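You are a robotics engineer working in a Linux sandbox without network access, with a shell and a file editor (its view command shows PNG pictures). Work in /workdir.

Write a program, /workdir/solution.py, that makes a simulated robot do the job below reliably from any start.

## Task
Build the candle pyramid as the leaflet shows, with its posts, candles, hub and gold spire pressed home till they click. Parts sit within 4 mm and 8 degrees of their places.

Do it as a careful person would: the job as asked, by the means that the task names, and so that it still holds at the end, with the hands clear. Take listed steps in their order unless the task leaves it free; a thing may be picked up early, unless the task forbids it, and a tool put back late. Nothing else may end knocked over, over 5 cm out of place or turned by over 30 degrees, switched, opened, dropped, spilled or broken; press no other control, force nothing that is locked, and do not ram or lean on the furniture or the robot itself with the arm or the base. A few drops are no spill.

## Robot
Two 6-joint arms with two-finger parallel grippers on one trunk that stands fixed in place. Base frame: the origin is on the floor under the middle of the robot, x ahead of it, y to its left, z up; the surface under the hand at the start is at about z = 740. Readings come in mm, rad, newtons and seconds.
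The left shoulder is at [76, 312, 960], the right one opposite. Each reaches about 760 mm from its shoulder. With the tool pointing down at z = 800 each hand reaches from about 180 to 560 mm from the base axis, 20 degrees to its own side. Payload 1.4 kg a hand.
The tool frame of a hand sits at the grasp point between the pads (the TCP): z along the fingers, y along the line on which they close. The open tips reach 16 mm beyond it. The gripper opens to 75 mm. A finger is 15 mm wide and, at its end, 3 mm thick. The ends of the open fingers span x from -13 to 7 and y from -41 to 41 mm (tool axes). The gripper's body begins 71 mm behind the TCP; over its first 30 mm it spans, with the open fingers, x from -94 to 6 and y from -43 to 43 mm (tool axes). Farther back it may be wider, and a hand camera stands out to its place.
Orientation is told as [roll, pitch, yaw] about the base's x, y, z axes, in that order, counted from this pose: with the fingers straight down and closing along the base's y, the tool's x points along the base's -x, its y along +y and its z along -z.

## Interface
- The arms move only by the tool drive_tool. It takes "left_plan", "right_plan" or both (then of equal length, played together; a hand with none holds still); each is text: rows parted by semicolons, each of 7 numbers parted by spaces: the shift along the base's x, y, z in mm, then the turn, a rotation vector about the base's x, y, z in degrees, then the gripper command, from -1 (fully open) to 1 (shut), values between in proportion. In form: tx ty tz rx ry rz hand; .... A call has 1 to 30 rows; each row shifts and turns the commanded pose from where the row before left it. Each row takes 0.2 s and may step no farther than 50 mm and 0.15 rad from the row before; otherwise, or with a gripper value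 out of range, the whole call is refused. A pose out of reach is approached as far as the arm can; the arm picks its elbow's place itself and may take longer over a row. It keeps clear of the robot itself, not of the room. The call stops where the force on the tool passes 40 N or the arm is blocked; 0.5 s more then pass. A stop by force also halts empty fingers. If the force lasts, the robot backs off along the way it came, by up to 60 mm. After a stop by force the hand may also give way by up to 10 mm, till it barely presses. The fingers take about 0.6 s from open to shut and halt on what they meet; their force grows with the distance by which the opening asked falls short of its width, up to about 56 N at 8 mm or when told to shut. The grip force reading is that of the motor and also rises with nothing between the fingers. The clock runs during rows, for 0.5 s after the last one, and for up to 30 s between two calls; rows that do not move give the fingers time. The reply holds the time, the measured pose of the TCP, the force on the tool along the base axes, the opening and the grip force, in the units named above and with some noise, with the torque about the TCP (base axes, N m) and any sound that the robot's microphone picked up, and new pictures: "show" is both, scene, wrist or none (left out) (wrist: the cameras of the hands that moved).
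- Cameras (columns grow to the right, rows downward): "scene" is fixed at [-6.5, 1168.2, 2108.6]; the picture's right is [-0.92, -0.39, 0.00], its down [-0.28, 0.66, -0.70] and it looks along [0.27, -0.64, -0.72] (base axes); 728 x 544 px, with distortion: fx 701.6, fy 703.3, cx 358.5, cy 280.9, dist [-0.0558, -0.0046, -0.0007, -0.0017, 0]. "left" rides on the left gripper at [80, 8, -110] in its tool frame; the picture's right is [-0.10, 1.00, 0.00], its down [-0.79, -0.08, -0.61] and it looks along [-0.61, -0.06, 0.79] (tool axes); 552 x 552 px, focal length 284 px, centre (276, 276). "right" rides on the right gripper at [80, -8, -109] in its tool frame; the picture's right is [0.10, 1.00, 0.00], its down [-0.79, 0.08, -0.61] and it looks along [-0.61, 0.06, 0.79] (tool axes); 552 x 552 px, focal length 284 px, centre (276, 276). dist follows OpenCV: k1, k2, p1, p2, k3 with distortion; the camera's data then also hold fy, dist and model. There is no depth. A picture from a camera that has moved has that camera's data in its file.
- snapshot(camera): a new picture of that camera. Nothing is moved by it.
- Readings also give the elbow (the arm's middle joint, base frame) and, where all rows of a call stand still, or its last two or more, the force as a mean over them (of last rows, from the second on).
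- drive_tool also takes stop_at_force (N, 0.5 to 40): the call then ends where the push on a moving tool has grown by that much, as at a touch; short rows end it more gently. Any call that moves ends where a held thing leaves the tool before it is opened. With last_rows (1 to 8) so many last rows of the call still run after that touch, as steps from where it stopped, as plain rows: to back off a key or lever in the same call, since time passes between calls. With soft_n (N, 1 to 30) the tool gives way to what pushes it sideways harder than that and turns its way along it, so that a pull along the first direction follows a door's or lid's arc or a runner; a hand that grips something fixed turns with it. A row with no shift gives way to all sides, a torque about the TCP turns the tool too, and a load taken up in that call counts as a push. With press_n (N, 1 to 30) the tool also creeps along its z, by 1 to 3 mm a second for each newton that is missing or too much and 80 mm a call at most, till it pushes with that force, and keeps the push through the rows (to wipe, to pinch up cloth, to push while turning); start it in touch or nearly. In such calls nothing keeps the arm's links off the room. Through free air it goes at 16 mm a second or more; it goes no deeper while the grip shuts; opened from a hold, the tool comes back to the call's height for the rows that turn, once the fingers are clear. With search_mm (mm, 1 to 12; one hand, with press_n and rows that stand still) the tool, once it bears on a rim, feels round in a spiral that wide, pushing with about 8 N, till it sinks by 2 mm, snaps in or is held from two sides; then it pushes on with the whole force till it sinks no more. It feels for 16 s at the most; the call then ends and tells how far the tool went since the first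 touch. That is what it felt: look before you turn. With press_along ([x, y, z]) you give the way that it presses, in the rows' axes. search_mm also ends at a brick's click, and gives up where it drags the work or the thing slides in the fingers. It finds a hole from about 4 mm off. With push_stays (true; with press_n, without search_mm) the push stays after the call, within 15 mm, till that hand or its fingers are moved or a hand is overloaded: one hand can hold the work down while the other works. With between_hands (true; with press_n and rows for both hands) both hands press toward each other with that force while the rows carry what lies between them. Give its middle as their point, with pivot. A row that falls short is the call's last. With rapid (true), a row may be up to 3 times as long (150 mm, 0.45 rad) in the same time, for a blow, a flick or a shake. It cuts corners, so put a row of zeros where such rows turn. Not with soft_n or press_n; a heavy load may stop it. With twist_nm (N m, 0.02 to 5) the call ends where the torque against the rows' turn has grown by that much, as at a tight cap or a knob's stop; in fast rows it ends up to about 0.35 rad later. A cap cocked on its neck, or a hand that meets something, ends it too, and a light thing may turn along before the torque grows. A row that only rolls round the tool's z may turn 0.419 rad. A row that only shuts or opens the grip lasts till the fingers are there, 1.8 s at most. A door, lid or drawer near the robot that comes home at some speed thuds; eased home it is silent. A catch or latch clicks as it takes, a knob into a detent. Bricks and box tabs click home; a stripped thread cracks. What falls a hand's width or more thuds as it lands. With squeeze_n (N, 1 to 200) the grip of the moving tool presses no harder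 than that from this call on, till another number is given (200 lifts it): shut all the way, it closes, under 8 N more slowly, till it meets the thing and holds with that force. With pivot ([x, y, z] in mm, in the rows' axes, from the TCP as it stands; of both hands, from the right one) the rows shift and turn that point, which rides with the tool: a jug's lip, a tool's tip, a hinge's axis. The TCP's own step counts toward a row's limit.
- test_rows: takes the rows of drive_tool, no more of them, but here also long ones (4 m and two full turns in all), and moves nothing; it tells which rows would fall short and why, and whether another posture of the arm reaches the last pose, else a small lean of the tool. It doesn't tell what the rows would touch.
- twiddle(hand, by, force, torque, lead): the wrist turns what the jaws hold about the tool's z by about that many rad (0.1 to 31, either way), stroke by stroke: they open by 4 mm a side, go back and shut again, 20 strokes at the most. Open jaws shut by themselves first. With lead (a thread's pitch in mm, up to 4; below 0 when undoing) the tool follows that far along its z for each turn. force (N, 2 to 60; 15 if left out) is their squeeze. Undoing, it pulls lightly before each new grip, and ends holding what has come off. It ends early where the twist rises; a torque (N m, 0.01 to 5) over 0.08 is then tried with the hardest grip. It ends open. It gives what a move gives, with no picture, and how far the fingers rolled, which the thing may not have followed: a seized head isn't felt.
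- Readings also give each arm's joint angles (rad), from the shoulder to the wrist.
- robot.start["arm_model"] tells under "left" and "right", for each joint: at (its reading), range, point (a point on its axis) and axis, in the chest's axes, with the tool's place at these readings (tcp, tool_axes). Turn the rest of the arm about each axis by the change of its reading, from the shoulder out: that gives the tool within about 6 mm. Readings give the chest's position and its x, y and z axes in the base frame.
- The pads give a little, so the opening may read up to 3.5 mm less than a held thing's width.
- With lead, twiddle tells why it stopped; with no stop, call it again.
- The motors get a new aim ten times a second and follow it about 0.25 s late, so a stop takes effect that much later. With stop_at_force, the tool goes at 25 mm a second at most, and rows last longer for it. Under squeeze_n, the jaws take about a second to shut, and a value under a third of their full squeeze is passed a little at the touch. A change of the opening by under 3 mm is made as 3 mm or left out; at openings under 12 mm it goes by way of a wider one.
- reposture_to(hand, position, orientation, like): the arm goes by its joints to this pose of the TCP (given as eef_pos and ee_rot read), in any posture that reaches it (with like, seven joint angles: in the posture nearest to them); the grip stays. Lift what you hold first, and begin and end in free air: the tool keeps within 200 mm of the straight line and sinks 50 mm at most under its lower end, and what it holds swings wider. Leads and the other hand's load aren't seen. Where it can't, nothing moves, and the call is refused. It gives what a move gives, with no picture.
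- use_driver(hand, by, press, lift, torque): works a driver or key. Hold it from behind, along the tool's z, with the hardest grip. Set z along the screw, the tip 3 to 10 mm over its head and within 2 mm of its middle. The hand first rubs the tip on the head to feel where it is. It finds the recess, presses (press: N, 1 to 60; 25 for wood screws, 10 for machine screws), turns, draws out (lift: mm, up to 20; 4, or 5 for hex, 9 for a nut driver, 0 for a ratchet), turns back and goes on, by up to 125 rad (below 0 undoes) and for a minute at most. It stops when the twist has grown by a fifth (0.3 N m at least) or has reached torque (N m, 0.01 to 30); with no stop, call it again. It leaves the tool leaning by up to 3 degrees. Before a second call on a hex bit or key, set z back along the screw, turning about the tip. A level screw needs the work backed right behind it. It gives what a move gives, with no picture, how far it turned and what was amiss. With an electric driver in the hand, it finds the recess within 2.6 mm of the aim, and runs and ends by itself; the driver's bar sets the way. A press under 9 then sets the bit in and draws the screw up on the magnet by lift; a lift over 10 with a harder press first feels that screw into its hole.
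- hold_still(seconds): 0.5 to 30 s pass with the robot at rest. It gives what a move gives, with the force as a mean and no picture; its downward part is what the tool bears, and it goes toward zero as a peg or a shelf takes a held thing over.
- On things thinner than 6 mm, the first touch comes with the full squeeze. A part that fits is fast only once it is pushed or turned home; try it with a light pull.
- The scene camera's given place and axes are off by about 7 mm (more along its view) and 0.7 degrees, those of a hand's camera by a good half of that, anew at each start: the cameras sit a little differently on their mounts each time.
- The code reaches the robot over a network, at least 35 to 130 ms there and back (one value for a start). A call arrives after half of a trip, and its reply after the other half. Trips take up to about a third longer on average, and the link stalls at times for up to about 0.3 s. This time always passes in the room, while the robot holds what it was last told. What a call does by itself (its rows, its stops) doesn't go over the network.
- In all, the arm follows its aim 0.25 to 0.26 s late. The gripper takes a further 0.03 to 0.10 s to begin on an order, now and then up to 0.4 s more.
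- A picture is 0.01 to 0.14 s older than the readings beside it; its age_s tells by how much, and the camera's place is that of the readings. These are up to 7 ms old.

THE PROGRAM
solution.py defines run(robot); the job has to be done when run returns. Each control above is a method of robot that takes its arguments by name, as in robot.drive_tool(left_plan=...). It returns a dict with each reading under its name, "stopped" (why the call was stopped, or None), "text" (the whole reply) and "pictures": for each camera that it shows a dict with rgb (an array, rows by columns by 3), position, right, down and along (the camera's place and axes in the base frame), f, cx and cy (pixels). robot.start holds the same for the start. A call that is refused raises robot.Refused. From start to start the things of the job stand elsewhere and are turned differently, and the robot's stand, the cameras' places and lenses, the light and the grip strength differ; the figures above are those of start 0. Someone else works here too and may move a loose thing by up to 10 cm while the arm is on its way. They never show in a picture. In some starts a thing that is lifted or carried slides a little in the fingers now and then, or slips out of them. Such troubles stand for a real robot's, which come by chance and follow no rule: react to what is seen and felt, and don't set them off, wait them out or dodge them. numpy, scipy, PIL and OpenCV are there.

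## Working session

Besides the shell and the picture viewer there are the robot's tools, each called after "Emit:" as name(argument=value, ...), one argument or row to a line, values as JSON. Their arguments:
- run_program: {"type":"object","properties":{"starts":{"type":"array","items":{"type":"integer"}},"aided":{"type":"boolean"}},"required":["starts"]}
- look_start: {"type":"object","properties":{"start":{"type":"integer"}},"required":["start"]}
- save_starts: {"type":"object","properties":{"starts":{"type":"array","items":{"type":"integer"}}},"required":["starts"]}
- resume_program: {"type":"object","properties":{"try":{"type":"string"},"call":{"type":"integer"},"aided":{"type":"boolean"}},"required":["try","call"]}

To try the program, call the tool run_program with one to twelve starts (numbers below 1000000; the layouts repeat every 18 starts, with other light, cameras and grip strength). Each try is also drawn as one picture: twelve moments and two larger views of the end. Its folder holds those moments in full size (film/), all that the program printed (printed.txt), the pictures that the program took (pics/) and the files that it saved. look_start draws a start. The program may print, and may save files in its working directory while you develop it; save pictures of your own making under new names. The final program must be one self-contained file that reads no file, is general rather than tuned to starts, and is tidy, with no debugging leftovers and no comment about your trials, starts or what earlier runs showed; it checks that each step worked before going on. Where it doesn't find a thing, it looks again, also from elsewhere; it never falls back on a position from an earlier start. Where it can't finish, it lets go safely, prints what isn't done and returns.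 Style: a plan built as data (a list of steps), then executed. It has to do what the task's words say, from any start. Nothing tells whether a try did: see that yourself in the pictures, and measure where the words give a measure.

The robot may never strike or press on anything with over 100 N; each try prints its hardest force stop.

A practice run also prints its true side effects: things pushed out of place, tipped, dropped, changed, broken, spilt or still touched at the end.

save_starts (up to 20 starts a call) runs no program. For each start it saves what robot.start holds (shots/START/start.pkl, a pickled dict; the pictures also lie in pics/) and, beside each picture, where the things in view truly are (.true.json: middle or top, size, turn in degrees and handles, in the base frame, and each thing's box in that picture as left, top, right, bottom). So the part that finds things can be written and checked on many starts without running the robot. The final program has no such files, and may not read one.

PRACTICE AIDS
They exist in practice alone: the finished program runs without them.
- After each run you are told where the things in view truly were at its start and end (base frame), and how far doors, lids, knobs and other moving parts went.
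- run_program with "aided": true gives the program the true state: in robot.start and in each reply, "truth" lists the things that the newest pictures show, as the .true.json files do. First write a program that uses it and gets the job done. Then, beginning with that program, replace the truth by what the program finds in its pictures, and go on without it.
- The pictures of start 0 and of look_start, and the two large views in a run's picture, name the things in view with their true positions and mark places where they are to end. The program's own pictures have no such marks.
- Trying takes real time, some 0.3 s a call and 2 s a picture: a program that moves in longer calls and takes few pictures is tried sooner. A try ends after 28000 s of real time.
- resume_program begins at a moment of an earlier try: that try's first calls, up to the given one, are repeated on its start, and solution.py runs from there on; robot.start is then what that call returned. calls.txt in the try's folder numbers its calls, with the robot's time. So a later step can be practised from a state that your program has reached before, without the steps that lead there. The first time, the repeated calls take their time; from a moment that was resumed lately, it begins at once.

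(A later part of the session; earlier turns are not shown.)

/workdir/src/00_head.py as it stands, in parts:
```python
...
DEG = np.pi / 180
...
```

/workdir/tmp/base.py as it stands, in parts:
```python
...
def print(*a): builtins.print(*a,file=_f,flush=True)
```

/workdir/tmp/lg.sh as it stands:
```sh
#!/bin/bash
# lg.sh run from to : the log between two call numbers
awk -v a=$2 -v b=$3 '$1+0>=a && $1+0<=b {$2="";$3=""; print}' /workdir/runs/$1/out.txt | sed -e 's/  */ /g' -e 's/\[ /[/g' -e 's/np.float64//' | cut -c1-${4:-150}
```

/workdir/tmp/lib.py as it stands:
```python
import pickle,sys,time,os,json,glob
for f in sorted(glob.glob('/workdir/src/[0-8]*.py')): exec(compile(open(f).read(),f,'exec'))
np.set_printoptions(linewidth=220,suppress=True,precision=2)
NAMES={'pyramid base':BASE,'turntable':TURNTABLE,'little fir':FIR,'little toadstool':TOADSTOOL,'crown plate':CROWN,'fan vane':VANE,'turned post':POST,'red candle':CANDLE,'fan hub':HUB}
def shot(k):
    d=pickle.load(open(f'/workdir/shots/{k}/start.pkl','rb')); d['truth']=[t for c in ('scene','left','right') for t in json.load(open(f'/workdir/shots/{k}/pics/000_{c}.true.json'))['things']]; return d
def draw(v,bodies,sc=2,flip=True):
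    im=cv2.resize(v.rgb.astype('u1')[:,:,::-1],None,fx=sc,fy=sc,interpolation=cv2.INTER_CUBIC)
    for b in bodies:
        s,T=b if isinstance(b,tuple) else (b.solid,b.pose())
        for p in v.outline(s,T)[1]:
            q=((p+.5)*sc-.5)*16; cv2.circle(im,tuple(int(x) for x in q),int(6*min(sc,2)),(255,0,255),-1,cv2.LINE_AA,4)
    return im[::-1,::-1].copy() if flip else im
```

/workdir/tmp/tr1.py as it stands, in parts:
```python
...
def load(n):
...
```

```bash
cd /workdir; bash tmp/lg.sh 026_start100 118 130 150; bash tmp/lg.sh 026_start103 556 580 150 | grep -v "line\|best_spin"; grep -h "has been moved\|locate.*True" runs/026*/out.txt | awk '$1>30' | cut -c1-100
```

```text
118 line <497.4 -38.7 860.9 p49 h-75> err [-0.2 -1.22 -0.13] F [-1.24 0.2 -0.54]
119 relax F [-0.3 -0.3 -0.2]
120 grip 18.40 gap 18.9 F [-0.33 0.16 -0.13]
121 line <497.0 -40.4 960.9 p49 h-75> err [0.66 -0.25 -1.49] F [1.5 0.6 -1. ]
122 best_spin -15
122 look left turnta 0.87/97 base 0.84/62
122 stroke_plan (0.67 left <-7.0 -2.5 101.0 p44 h20> turntable turntable -1.10)
122 stroke left <-7.0 -2.5 101.0 p44 h20> turntable turntable -1.10
122 reach left turntable <-7.0 -2.5 101.0 p44 h20> 26.00
123 travel left <491.9 -48.0 960.9 p44 h0> [1.6 1.65 -2.02] q3 0.95
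124 look left turnta 0.81/130 base 0.82/119
124 TROUBLE the turntable has been moved
124 recover None
125 relax F [-0.3 0.7 -1. ]
126 line <473.9 -30.2 1009.6 p43 h0> err [0.09 -0.17 2.95] F [-0.5 0.1 -1.5]
126 fit fit the fir
126 misfit 391.49 aside -30.52 high 0.1 deg, clicks 0
126 aim fit the fir
126 turn_rotor -1.21 0.21
126 stroke_plan (1.46 left <-8.9 -1.6 100.3 p50 h10> turntable turntable -1.47)
126 stroke left <-8.9 -1.6 100.3 p50 h10> turntable turntable -1.47
126 reach left turntable <-8.9 -1.6 100.3 p50 h10> 26.00
127 travel left <490.1 -48.6 960.9 p50 h6> [0.08 -0.08 0.95] q3 1.05
128 look left turnta 0.72/93 base 0.84/65
129 line <490.1 -48.7 877.1 p50 h6> err [-0.71 -1.05 -0.66] F [0.9 0.2 1. ]
130 look left turnta 0.58/161 base 0.73/144
556 sink -1
560 bottom_out
561 push 3 F [0.2 1. 1.3] gap 9.0 OFF [-4.59 -1.1 0.75] tilt 1.0
561 let_go right hub
562 relax F [0.2 1.1 -1.4] OFF [-4.26 -1.39 2.09] tilt 0.9
563 grip 16.50 gap 17.1 F [1.28 0.78 0.13]
565 mend vane ((0.4255594363593948), 51) <511.3 -55.5 939.9 p1 h49>
565 look right vane 0.43/51
565 misfit 4.43 aside 2.30 high 1.4 deg, clicks 7
565 TROUBLE the vane is not home
565 recover vane
566 relax F [-0.4 0.3 -1.8]
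568 travel right <428.4 -94.0 942.8 p17 h28> [1.16 -0.61 3.18] q3 1.39
569 look right base 0.66/171
569 search
569 fit fit the vane
569 misfit 2.02 aside 0.57 high 1.4 deg, clicks 7
569 reach right vane <-3.1 0.0 18.8 p50 h0> 24.00
570 travel right <510.5 -55.1 1002.0 p48 h49> [0.48 -1.85 -1.26] q3 1.47
571 look right vane 0.51/55
573 look right vane 0.48/55
578 grip 0.00 gap 8.7 F [-0.1 -0.02 1.66]
578 seating
578 bottom_out
578 let_go right hub
579 relax F [-0.3 0.5 -0.4] OFF [-2.04 -0.56 1.38] tilt 1.0
580 grip 16.20 gap 15.7 F [-0.8 -0.13 -0.28]
124  224  447       TROUBLE the turntable has been moved
389  633 1314    locate crown plate True <821.4 158.3 740.0 p0 h5>
113  198  396   locate fir True <440.4 169.1 740.0 p0 h-13>
440  718 1582    locate vane True <329.8 204.7 740.0 p0 h30>
416  708 1507    locate crown plate True <217.5 -626.3 740.0 p0 h59>
```

```bash
cd /workdir; grep "has been moved\|locate.*True\|left the tool" runs/0*/out.txt | sed 's/runs.//; s/.out.txt:/ /' | awk '$2>24' | sed 's/  */ /g' | cut -c1-110 | head -30; ls runs | sed 's/_start.*//' | uniq -c | tr '\n' ' '
```

```text
011_start3 28 47 locate fir True <276.5 146.6 740.0 p0 h0>
014_start3 153 245 309 locate crown plate True <643.3 -269.8 774.6 p0 h11>
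017_start12 316 517 1127 locate base True <504.4 -83.3 740.2 p0 h59>
017_start3 26 55 126 locate turntable True <462.9 148.6 740.0 p0 h0>
017_start9 455 794 1982 locate vane True <520.3 535.4 740.0 p0 h-2>
023_start3 411 723 156 locate vane True <358.1 -412.9 740.0 p0 h0>
026_start100 124 224 447 TROUBLE the turntable has been moved
026_start102 389 633 1314 locate crown plate True <821.4 158.3 740.0 p0 h5>
026_start105 108 192 385 !! stopped in row 7 (left hand): the held thing left the tool; the commanded pose is 
026_start105 113 198 396 locate fir True <440.4 169.1 740.0 p0 h-13>
026_start109 440 718 1582 locate vane True <329.8 204.7 740.0 p0 h30>
026_start110 374 613 1341 !! stopped in row 5 (right hand): the held thing left the tool; the commanded pose i
026_start110 416 708 1507 locate crown plate True <217.5 -626.3 740.0 p0 h59>
      1 002       1 003       2 004       6 005       2 006       1 007       1 008       2 009       1 010       2 011       1 012       1 013       1 014       1 015       6 016       5 017       1 018       1 019       1 020       1 021       1 022       1 023       1 024       1 025      10 026       4 027       2 028 
```

```bash
cd /workdir; cat > tmp/lay.py <<'EOF'
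exec(open('/workdir/tmp/lib.py').read())
for k in range(18):
    d = shot(k); T = {}
    for t in json.load(open(f'/workdir/shots/{k}/pics/000_scene.true.json'))['things']: T.setdefault(t['name'], []).append((t['centre'][0], t['centre'][1], t['yaw']))
    v = np.array(T['fan vane']); yaw = np.median(v[:, 2]); o = v[:, :2] - 40.4 * np.array([np.cos(yaw * DEG), np.sin(yaw * DEG)]); b = T['pyramid base'][0]
    print(k, 'vanes', o[0].round(), o[-1].round(), len(o), 'yaw %d' % yaw, 'base', np.round(b), 'D %d' % np.hypot(b[0] - 60, b[1] + 300), {n.split()[-1]: np.round(x[0][:2]).tolist() for n, x in T.items() if n.split()[-1] in ('hub', 'spire', 'plate')})
print(set(t['name'] for t in shot(3)['truth']))
EOF
python tmp/lay.py
```

```text
0 vanes [ 339. -243.] [ 290. -468.] 6 yaw -12 base [450. -48. -81.] D 464 {'plate': [528.0, -291.0]}
1 vanes [ 340. -229.] [ 334. -459.] 6 yaw -1 base [473. -67. -88.] D 474 {'plate': [606.0, -307.0]}
2 vanes [ 362. -265.] [ 339. -494.] 6 yaw -6 base [492. -67. -79.] D 490 {'plate': [546.0, -291.0]}
3 vanes [ 343. -267.] [ 343. -497.] 6 yaw 0 base [458. -18. -89.] D 487 {'plate': [616.0, -296.0]}
4 vanes [ 378. -198.] [ 344. -426.] 6 yaw -8 base [501. -47. -89.] D 508 {'plate': [568.0, -264.0]}
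5 vanes [ 276. -211.] [ 298. -441.] 6 yaw 5 base [ 459.  -37. -103.] D 477 {'plate': [519.0, -269.0]}
6 vanes [ 344. -201.] [ 354. -431.] 6 yaw 2 base [468. -52. -94.] D 477 {'plate': [556.0, -275.0]}
7 vanes [ 350. -244.] [ 332. -473.] 6 yaw -4 base [462. -38. -80.] D 479 {'plate': [534.0, -271.0]}
8 vanes [ 347. -283.] [ 392. -509.] 6 yaw 11 base [ 476. -102.  -77.] D 460 {'plate': [647.0, -337.0]}
9 vanes [ 304. -225.] [ 335. -453.] 6 yaw 8 base [466. -29. -89.] D 488 {'plate': [540.0, -257.0]}
10 vanes [ 372. -220.] [ 331. -447.] 6 yaw -10 base [ 514.  -42. -108.] D 522 {'plate': [609.0, -312.0]}
11 vanes [ 323. -251.] [ 283. -477.] 6 yaw -10 base [501. -37. -82.] D 513 {'plate': [531.0, -282.0]}
12 vanes [ 362. -273.] [ 304. -496.] 6 yaw -14 base [507. -61. -75.] D 506 {'plate': [556.0, -301.0]}
13 vanes [ 339. -234.] [ 347. -464.] 6 yaw 2 base [496. -67. -92.] D 494 {'plate': [520.0, -283.0]}
14 vanes [ 376. -265.] [ 344. -492.] 6 yaw -8 base [460. -50. -96.] D 471 {'plate': [564.0, -285.0]}
15 vanes [ 317. -281.] [ 331. -511.] 6 yaw 4 base [490. -85. -92.] D 480 {'plate': [569.0, -303.0]}
16 vanes [ 369. -225.] [ 301. -445.] 6 yaw -17 base [ 489.  -36. -103.] D 503 {'plate': [553.0, -276.0]}
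17 vanes [ 288. -255.] [ 335. -480.] 6 yaw 12 base [474. -76. -89.] D 470 {'plate': [522.0, -281.0]}
{'red candle', 'pyramid base', 'turntable', 'little fir', 'fan vane', 'turned post', 'crown plate', 'little toadstool'}
```

```bash
cd /workdir; bash tmp/lg.sh 022_start3 398 445 130 | grep "STEP\|heard\|push\|line\|coax\|TROU" | head -60
```

```text
398 line <456.2 -21.4 934.1 p36 h36> err [-2.53 -0.57 0.01] F [1. -0.2 4.6]
399 line <457.0 -20.9 934.1 p36 h36> err [-1.45 -3.36 -0.4 ] F [-1.6 -0.9 1.7]
400 line <457.8 -20.3 934.1 p36 h36> err [-3.15 -1.47 0.12] F [-2.7 -2.5 1.5]
401 line <458.6 -19.7 934.1 p36 h36> err [-2.61 -4.23 -0.29] F [-2.7 -2. 1.9]
402 line <460.3 -18.6 934.1 p36 h36> err [-5.11 -3.23 0.11] F [-3.8 -3.1 2. ]
403 !! heard: pop, pop
403 line <461.9 -17.4 934.1 p36 h36> err [-6.18 -3.67 -0.08] F [-4.5 -2.9 0.7]
404 !! heard: snap, snap
404 line <457.0 -20.9 934.1 p36 h36> err [-1.72 -2.83 0.36] F [1.2 1.8 1.9]
405 line <454.6 -22.6 934.1 p36 h36> err [-1.41 -0.03 0.33] F [1.9 0.8 0.4]
406 line <452.1 -24.3 934.1 p36 h36> err [1.55 -0.75 0.4 ] F [1.7 2.1 -0.3]
407 line <450.5 -25.5 934.1 p36 h36> err [1.05 1.56 0.28] F [1.7 1.6 -0.5]
408 line <452.1 -24.3 934.1 p36 h36> err [0.56 -1.1 -0.21] F [-0.8 -0.5 -1.2]
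409 push 0.0 F [-1. -0.2 -1.6] gap 57.1
411 line <452.9 -25.3 979.9 p36 h36> err [0.24 -0.64 0.1 ] F [-0.3 -0.7 -1.2]
414 line <421.6 -80.6 921.3 p35 h35> err [0.38 -0.5 0.3 ] F [0.9 -0.6 0.7]
416 line <420.7 -81.1 909.0 p34 h35> err [2.92 1.37 2.92] F [0.3 -0.1 1.1]
417 push 3 F [0.1 0.8 4.9] gap 0.0
418 push 7 F [0.8 -0.7 8.7] gap 0.0
419 push 12 F [-0.6 -1. 13.9] gap 0.0
420 push 16 F [-2.1 -1.3 18.8] gap 0.0
421 !! heard: pop
421 push 20 F [-1.4 -2. 20. ] gap 0.0
422 push 0.0 F [-1.6 -0.8 2.4] gap 0.0
423 !! heard: snap
423 line <424.9 -80.3 951.2 p35 h35> err [0.65 0.22 2.03] F [0.2 -0.2 -0.3]
426 line <520.1 -21.8 921.5 p35 h35> err [-1.41 -0.06 -0.31] F [0.2 -0.8 0.5]
428 line <520.0 -22.2 911.8 p34 h35> err [1.28 1.08 1.03] F [0.5 -0.2 1.3]
429 !! heard: pop
429 push 3 F [0. 0.7 3.3] gap 0.0
430 push 7 F [-0.9 -0.3 8.4] gap 0.0
431 push 12 F [0.5 1.2 11.7] gap 0.0
432 !! heard: snap
432 push 16 F [-1.5 -1.2 16.3] gap 0.0
433 !! heard: pop
433 push 0.0 F [-1.5 -1.1 1.5] gap 0.0
434 line <522.0 -19.8 951.0 p35 h35> err [0.6 -0.08 0.08] F [0.7 -0.4 -0.7]
437 line <420.2 33.5 921.8 p35 h45> err [-0.38 1.08 -0.64] F [0.3 -0.6 0.6]
439 line <420.2 33.4 911.2 p35 h45> err [1.49 1.37 1.95] F [0.2 0.5 0.7]
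440 !! heard: pop
440 push 3 F [1.3 -0.2 5.1] gap 0.0
441 push 7 F [0.7 -0.7 8. ] gap 0.0
442 push 12 F [-0.9 -1.3 14.7] gap 0.0
443 !! heard: snap
443 push 16 F [-2.3 -0.9 17.9] gap 0.0
444 push 0.0 F [-1.6 -0.5 0.3] gap 0.0
445 line <423.1 34.5 952.3 p35 h45> err [1.52 0.28 1.15] F [-0.6 -0.3 -1.1]
```

```bash
cd /workdir && wc -l src/*.py && cat mk.sh && cat src/00_head.py src/10_solid.py src/15_colours.py src/20_shapes.py
```

```text
  105 src/00_head.py
  107 src/10_solid.py
   19 src/15_colours.py
  118 src/20_shapes.py
  150 src/30_view.py
  111 src/40_arm.py
  203 src/50_world.py
   58 src/55_find.py
  154 src/60_sight.py
  194 src/65_moves.py
   81 src/70_grips.py
  111 src/75_seat.py
  360 src/80_build.py
   31 src/90_plan.py
   28 src/95_run.py
 1830 total
#!/bin/bash
# mk.sh N [extra] : development build that does N steps
cd /workdir; cat src/*.py tmp/dev.py > solution.py; echo "STEPS = ${1:-99}" >> solution.py; echo "$2" >> solution.py; python -m py_compile solution.py; rm -rf __pycache__
"""Builds the candle pyramid of the leaflet with two arms.

Every part is a small solid model that is fitted to the edges in the hand cameras' pictures. One
Kalman filter holds the places of all parts and the errors of both arms. The job is the list PLAN:
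each step finds its part, picks it, sets it in its seat and checks that it sits.
Lengths are in mm, angles in rad unless a name says otherwise, poses are 4 x 4 matrices.
"""
from contextlib import suppress
from functools import cache

import cv2
import numpy as np
from scipy.linalg import block_diag
from scipy.spatial import ConvexHull, cKDTree

TABLE = 740.0
UP = np.array([0.0, 0.0, 1.0])
DEG = np.pi / 180
HANDS = ("left", "right")
OTHER_HAND = {"left": "right", "right": "left"}


# ---------------------------------------------------------------- poses

def turn(vector):
    return cv2.Rodrigues(np.asarray(vector, float))[0]


def turn_vector(R):
    skew = np.array([R[2, 1] - R[1, 2], R[0, 2] - R[2, 0], R[1, 0] - R[0, 1]]) / 2
    sine, cosine = np.linalg.norm(skew), (np.trace(R) - 1) / 2
    if sine < 1e-6:
        return skew if cosine > 0 else cv2.Rodrigues(np.array(R))[0].ravel()
    return skew * np.arctan2(sine, cosine) / sine


def pose(position=(0, 0, 0), R=None):
    T = np.eye(4)
    T[:3, 3] = position
    if R is not None:
        T[:3, :3] = R
    return T


def at(x, y, z, yaw=0.0):
    return pose((x, y, z), turn(UP * yaw))


def inverse(T):
    return pose(-T[:3, :3].T @ T[:3, 3], T[:3, :3].T)


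def carry(T, points):
    return np.asarray(points, float) @ T[:3, :3].T + T[:3, 3]


def shifted(T, shift):
    return pose(T[:3, 3] + shift, T[:3, :3])


def nudge(six):
    """The pose of a small shift (first three) and turn (last three)."""
    return pose(six[:3], turn(six[3:]))


def gap_between(A, B):
    """Shift and turn from pose A to pose B, in the base frame's axes."""
    return np.r_[B[:3, 3] - A[:3, 3], turn_vector(B[:3, :3] @ A[:3, :3].T)]


def moved(T, six):
    return pose(T[:3, 3] + six[:3], turn(six[3:]) @ T[:3, :3])


def adjoint(T):
    """Takes a small shift and turn, told in the frame T, to the frame that T is told in."""
    R = T[:3, :3]
    return np.block([[R, np.cross(T[:3, 3], R.T).T], [np.zeros((3, 3)), R]])


def tool_at(position, pitch, yaw=0.0, roll=0.0):
    """A tool pose; with no pitch the fingers point down, with a negative one forward."""
    return pose(position, turn(UP * yaw) @ turn((0, pitch, 0)) @ turn((roll, 0, 0)) @ np.diag([-1.0, 1.0, -1.0]))


def bearing(way):
    return np.arctan2(way[1], way[0])


def heading(T):
    return bearing(T[:2, 0])


def wrap(angle, period=2 * np.pi):
    return (angle + period / 2) % period - period / 2


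def ring(radius, count, first=0.0):
    angles = first + 2 * np.pi * np.arange(count) / count
    return radius * np.c_[np.cos(angles), np.sin(angles)]


def unit(vectors):
    return vectors / np.maximum(np.linalg.norm(vectors, axis=-1, keepdims=True), 1e-9)


# ---------------------------------------------------------------- solid models

ROOM, CLOTH, WALNUT, CHERRY, MAPLE, BRASS, RED, GREEN, WHITE, HOLE, STEEL, GRIPPER = range(12)
FACES = 26


class Solid:
    """Convex pieces that rays are cast at, with points along the edges that may show in a picture.

    On an angular solid the creases between its own faces show, too.
    """

    def __init__(self, angular=False):
        self.angular = angular
        self.planes, self.corners, self.materials = [], [], []
        self.points, self.tangents, self.cones, self.skin = [], [], [], []

    def piece(self, material, corners):
        corners = np.asarray(corners, float)
        hull = ConvexHull(corners)
        planes = np.unique(hull.equations.round(5), axis=0)
        self.skin += list(corners[hull.simplices])
        self.planes.append(planes[np.arange(FACES) % len(planes)])
        low, high = corners.min(0), corners.max(0)
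        self.corners.append([np.where([k & 1, k & 2, k & 4], high, low) for k in range(8)])
        self.materials.append(material)
        return self

    def line(self, a, b):
        a, b = np.asarray(a, float), np.asarray(b, float)
        length = np.linalg.norm(b - a)
        count = int(max(2, round(length / (2.5 if length < 40 else 5))))
        self.points += [a + (b - a) * (k + 0.5) / count for k in range(count)]
        self.tangents += [(b - a) / length] * count

    def slab(self, material, bottom, top):
        """A convex body between two like outlines."""
        self.piece(material, np.vstack([bottom, top]))
        for k in range(len(bottom)):
            self.line(bottom[k - 1], bottom[k])
            self.line(top[k - 1], top[k])
            if np.linalg.norm(np.subtract(top[k], bottom[k])) > 4:
                self.line(bottom[k], top[k])
        return self

    def prism(self, material, outline, low, high, place=np.eye(4)):
        bottom, top = (carry(place, np.c_[outline, [z] * len(outline)]) for z in (low, high))
        return self.slab(material, bottom, top)

    def block(self, material, x, y, z, place=np.eye(4)):
        outline = [(x[0], y[0]), (x[1], y[0]), (x[1], y[1]), (x[0], y[1])]
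        return self.prism(material, outline, z[0], z[1], place)

    def lathe(self, material, profile, centre=(0, 0)):
        """A turned body; the profile lists (height, radius) from below."""
        middle = np.r_[centre, 0.0]
        for (z0, r0), (z1, r1) in zip(profile, profile[1:]):
            if z1 <= z0:
                continue
            sides = 24 if max(r0, r1) > 14 else 12
            rims = [np.c_[ring(r * (1 + 3.3 / sides ** 2), sides), [z] * sides] for z, r in ((z0, r0), (z1, r1))]
            self.piece(material, np.vstack(rims) + middle)
            count = int(max(1, round((z1 - z0) / 2.5)))
            if z1 - z0 > 1.4:
                self.cones += [(*centre, z0 + (z1 - z0) * s, r0 + (r1 - r0) * s, (r1 - r0) / (z1 - z0))
                               for s in (np.arange(count) + 0.5) / count]
        for z, r in profile:
            around = ring(1.0, int(np.clip(2.4 * r, 10, 64)))
            self.points += list(middle + np.c_[r * around, [z] * len(around)])
            self.tangents += list(np.c_[-around[:, 1], around[:, 0], 0 * around[:, 0]])
        return self

    def hole(self, radius, height, centre=(0, 0)):
        return self.lathe(HOLE, [(height - 0.1, radius), (height + 0.05, radius)], centre)

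    def slot(self, place):
        return self.block(HOLE, (-5.2, 5.2), (-2.65, 2.65), (-0.1, 0.05), place)

    def done(self, grain=3.0):
        """Packs the lists, and covers the surface with points about a grain apart."""
        for name in ("planes", "corners", "materials", "points", "tangents", "cones"):
            setattr(self, name, np.array(getattr(self, name)))
        skin = []
        for a, b, c in self.skin:
            count = int(max(np.linalg.norm([b - a, c - b, a - c], axis=1)) / grain * 1.5) + 1
            high, low = np.tril_indices(count + 1)
            skin.append(a + np.outer(high / count, b - a) + np.outer(low / count, c - b))
        skin = np.vstack(skin)
        self.skin = skin[np.unique((skin // grain) @ (1, 1e3, 1e6), return_index=True)[1]]
        return self

    def edges(self, eye):
        """Points and directions of the sharp edges and of the outlines as seen from the eye."""
        if not len(self.cones):
            return self.points, self.tangents
        x, y, z, r, slope = self.cones.T
        toward = np.arctan2(eye[1] - y, eye[0] - x)
        cosine = (r + slope * (eye[2] - z)) / np.hypot(eye[0] - x, eye[1] - y)
        points, tangents = [self.points], [self.tangents]
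        for side in (1, -1):
            angle = toward + side * np.arccos(np.clip(cosine, -1, 1))
            c, s, shows = np.cos(angle), np.sin(angle), np.abs(cosine) < 1
            points.append(np.c_[x + r * c, y + r * s, z][shows])
            tangents.append(unit(np.c_[slope * c, slope * s, np.ones_like(c)])[shows])
        return np.vstack(points), np.vstack(tangents)



# For each material: weight, mean and spread of its usual (redness, yellowness, brightness) in light and shade.
COLOURS = {
    ROOM: [(0.6, (0.04, 0.02, -0.3), (0.08, 0.08, 0.6)), (0.4, (0.25, 0.27, -0.2), (0.25, 0.25, 0.6))],
    CLOTH: [(0.9, (0.0, 0.0, -0.05), (0.03, 0.035, 0.27)), (0.12, (0.2, 0.2, -0.2), (0.35, 0.35, 0.7))],
    WALNUT: [(0.5, (0.31, 0.22, -0.35), (0.05, 0.06, 0.2)), (0.45, (0.37, 0.29, -0.8), (0.06, 0.07, 0.45)),
             (0.08, (0.13, 0.07, 0.0), (0.07, 0.06, 0.35))],
    CHERRY: [(0.6, (0.44, 0.38, -0.25), (0.05, 0.07, 0.2)), (0.4, (0.52, 0.5, -0.9), (0.07, 0.09, 0.35))],
    MAPLE: [(0.5, (0.16, 0.28, 0.19), (0.05, 0.06, 0.18)), (0.45, (0.28, 0.39, -0.35), (0.06, 0.07, 0.27)),
            (0.05, (0.08, 0.12, 0.45), (0.05, 0.06, 0.15))],
    BRASS: [(0.55, (0.35, 0.81, -0.4), (0.1, 0.2, 0.38)), (0.45, (0.59, 1.44, -1.2), (0.11, 0.26, 0.35))],
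    RED: [(0.5, (0.85, 0.09, -0.6), (0.24, 0.06, 0.4)), (0.5, (1.23, 0.17, -1.04), (0.1, 0.08, 0.26))],
    GREEN: [(1.0, (-0.42, 0.48, -0.89), (0.08, 0.09, 0.27))],
    WHITE: [(0.75, (0.07, 0.05, 0.39), (0.03, 0.04, 0.15)), (0.25, (0.09, 0.1, -0.2), (0.04, 0.05, 0.3))],
    HOLE: [(0.7, (0.4, 0.3, -1.75), (0.18, 0.18, 0.45)), (0.3, (1.38, 0.12, -2.0), (0.25, 0.1, 0.35))],
    STEEL: [(0.5, (0.12, 0.08, -0.2), (0.08, 0.08, 0.45)), (0.5, (0.37, 0.35, -0.86), (0.08, 0.13, 0.25))],
    GRIPPER: [(0.65, (0.09, 0.06, -1.04), (0.05, 0.05, 0.28)), (0.35, (0.06, 0.03, -0.4), (0.04, 0.05, 0.5))],
}


# ---------------------------------------------------------------- the kit

BASE_TOP, WASHER_TOP, DISC_TOP, POST_TOP, SHAFT_TOP, HUB_TOP = 19.6, 22.8, 7.6, 126.2, 149.7, 23.6
HOLES, CUPS, PEGS = ring(66.2, 3), ring(88.0, 3, 60 * DEG), ring(31.0, 3, 60 * DEG)
SLOT, RACK_TOP, RACK_SLOTS = 20.0, 23.6, 46 * (np.arange(6) - 2.5)


def base_solid():
    solid = Solid().prism(WALNUT, ring(115, 6), 0, BASE_TOP)
    for hole, cup in zip(HOLES, CUPS):
        solid.hole(4.1, BASE_TOP, hole)
        solid.lathe(BRASS, [(BASE_TOP, 16.3), (21.2, 16.3), (21.2, 10.3), (32.5, 10.3)], cup)
    return solid.lathe(BRASS, [(BASE_TOP, 8), (WASHER_TOP, 8)]).lathe(STEEL, [(WASHER_TOP, 2.5), (62, 2.5), (64, 1)])


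def turntable_solid():
    solid = Solid().lathe(WHITE, [(0, 46), (DISC_TOP, 46)])
    for peg in PEGS:
        solid.lathe(MAPLE, [(DISC_TOP, 2.3), (13.7, 2.3), (14.7, 1.3)], peg)
    return solid.lathe(MAPLE, [(DISC_TOP, 8.9), (51.5, 8.9), (57.8, 6.1), (SHAFT_TOP, 6.1), (SHAFT_TOP, 3.9),
                               (161, 3.9), (162, 2.9)])


def crown_solid():
    solid = Solid()
    outline = [(0, 0), (11.7, -20.2), (69.7, -11.7), (78.2, -5.4), (78.2, 5.4), (69.7, 11.7), (11.7, 20.2)]
    for k, hole in enumerate(HOLES):
        solid.prism(WALNUT, outline, 0, 10, at(0, 0, 0, k * 120 * DEG)).hole(3.8, 10, hole)
    return solid.hole(7.4, 10)


def hub_solid():
    solid = Solid().lathe(RED, [(0, 28.6), (HUB_TOP, 28.6)]).lathe(MAPLE, [(HUB_TOP, 2.9), (31, 2.9), (32, 1.9)])
    for k in range(6):
        solid.slot(at(0, 0, HUB_TOP, k * 60 * DEG) @ at(SLOT, 0, 0))
    return solid


def vane_solid():
    blade = [(16, -6.1), (74.5, -21), (85.7, -12), (85.7, 12), (74.5, 21), (16, 6.1)]
    solid = Solid(angular=True).block(MAPLE, (-5, 16.4), (-4.9, 4.9), (0, 15.3)).block(MAPLE, (-5, 5), (-2.2, 2.2), (-16.5, 0))
    return solid.prism(MAPLE, blade, -1, 1, pose((0, 0, 9.8), turn((34 * DEG, 0, 0))))


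def vane_rack_solid():
    solid = Solid(angular=True).block(CHERRY, (-18.1, 49.7), (-137.7, 137.7), (0, RACK_TOP))
    for y in RACK_SLOTS:
        solid.slot(at(0, y, RACK_TOP))
    return solid


def finger_solid(side):
    """A finger, by its cross sections: place along the tool, far and near edge, inner and outer face."""
    sections = [(16, -3.7, 6.5, 0, 2.8), (4, -14.8, 6.5, 0, 4.9), (-12, -29.2, 7, 0.8, 7.5), (-32, -46.7, 7, 1.9, 16),
                (-48, -52, 6.5, 1.5, 20), (-60, -94, 7, 2, 24), (-68, -94, 7, 2, 24)]
    rims = [np.array([(far, inner, z), (near, inner, z), (near, outer, z),
                      (far, inner + max(2, (outer - inner) * (0.6 if z > -50 else 1)), z)]) * (1, side, 1)
            for z, far, near, inner, outer in sections]
    solid = Solid()
    for k, pair in enumerate(zip(rims, rims[1:])):
        solid.slab(GRIPPER, *pair) if k < 3 else solid.piece(GRIPPER, np.vstack(pair))
    return solid


FINGERS = [finger_solid(side).done(4) for side in (1, -1)]
PALM = Solid().block(GRIPPER, (-80, 7), (-43, 43), (-88, -62)).lathe(GRIPPER, [(-260, 36), (-88, 30)], (-44, 0)).done(9)
CAMERA = Solid().block(GRIPPER, (66, 108), (-24, 24), (-142, -98)).block(GRIPPER, (0, 70), (-14, 14), (-142, -112)).done(8)


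class Kind:
    """A kind of thing.

    period: the turn about its axis after which it looks the same (0: any turn)
    holds: where the fingertips may lie on it, as (forward, height), the best first
    width: across the fingers; headings: from how many sides it can be gripped
    rims: at which heights over its seat it may catch on its way down; play: how far aside it still goes in
    lean: by how much it is tipped forward, so that one edge of its foot goes in first
    click: whether it is pressed home; gentle: whether a drag on its seat would lever the posts out
    """

    def __init__(self, name, solid, period=0.0, holds=(), width=0.0, headings=36, rims=(0.0,), play=0.9, lean=0.0,
                 click=False, gentle=False):
        self.name, self.solid, self.period = name, solid.done(), period * DEG
        self.holds, self.width, self.headings = holds, width, headings
        self.rims, self.play, self.lean, self.click, self.gentle = rims, play, lean * DEG, click, gentle
        self.foot = UP * self.solid.skin[:, 2].min()


BASE = Kind("base", base_solid(), 120)
POST_RACK = Kind("post rack", Solid().block(CHERRY, (-51.9, 51.9), (-80, 80), (0, 17.9)), 360)
VANE_RACK = Kind("vane rack", vane_rack_solid(), 360)
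TURNTABLE = Kind("turntable", turntable_solid(), 120, [(0, 85), (0, 100), (0, 120)], 12, rims=[42])
FIR = Kind("fir", Solid().lathe(MAPLE, [(0, 10.1), (9.8, 10.1)]).lathe(
    GREEN, [(9.8, 11.9), (22.8, 7.1), (22.8, 10.1), (35.8, 5), (35.8, 7.7), (54, 0.6)]), 0, [(0, 4.5)], 24, rims=[7])
TOADSTOOL = Kind("toadstool", Solid().lathe(MAPLE, [(0, 10.1), (9.6, 10.1)]).lathe(WHITE, [(9.6, 7), (27.6, 5.6)]).lathe(
    RED, [(27.6, 12.5), (32.6, 11.3), (37.7, 7.8), (41, 1)]), 0, [(0, 17)], 25, rims=[7])
POST = Kind("post", Solid().lathe(MAPLE, [
    (-9, 2.9), (-8, 3.9), (0, 3.9), (0, 9), (16.7, 9), (23.3, 6.2), (49, 7.6), (99, 6.1), (108.7, 7.4), (POST_TOP, 7.4),
    (POST_TOP, 3), (136, 3), (137, 2)]), 0, [(0, 55), (0, 72), (0, 102)], 15, rims=[9], click=True)
CANDLE = Kind("candle", Solid().lathe(RED, [(0, 6.8), (63.7, 6.8), (70, 3)]).lathe(STEEL, [(70, 0.7), (78, 0.7)]), 0, [(0, 32), (0, 44)], 13.6,
              rims=[11], click=True)
CROWN = Kind("crown plate", crown_solid(), 120, [(24, 2.5), (42, 2.5)], 34.5, 3, rims=[26, 10], gentle=True)
HUB = Kind("hub", hub_solid(), 60, [(0, 5)], 57, rims=[12], click=True, gentle=True)
VANE = Kind("vane", vane_solid(), 360, [(6, 3.5)], 10, 1, rims=[15.5], play=0.55, lean=5, gentle=True)
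SPIRE = Kind("spire", Solid().lathe(BRASS, [
    (0, 7.6), (10.4, 7.6), (15, 4.4), (22, 7.6), (27.7, 7.9), (32.2, 5.2), (34.6, 2.9), (48.7, 1)]), 0, [(0, 19)], 15.6,
    rims=[9.5], click=True, gentle=True)

# Where the open fingers can straddle a seated vane to turn the rotor; the degrees till they touch it, and till it follows.
STRADDLES = {Kind("vane", vane_solid(), 360, [(6, 6)], 10, 1): (7, 15),
             Kind("vane", vane_solid(), 360, [(-68, -5)], 35, 1): (2.5, 6.5)}

IN_SLOT = pose((0, 0, 1), turn((0, 2 * DEG, 0)))      # a vane stands a little proud of its slot, and droops
RACKS = {POST_RACK: [(POST, at(30, y, 17.9)) for y in (-55, 0, 55)] + [(CANDLE, at(-30, y, 6)) for y in (-55, 0, 55)],
         VANE_RACK: [(VANE, at(0, y, RACK_TOP) @ IN_SLOT) for y in RACK_SLOTS]}
LOOSE = [BASE, VANE_RACK, POST_RACK, CROWN, TURNTABLE, HUB, FIR, FIR, TOADSTOOL, SPIRE]
```

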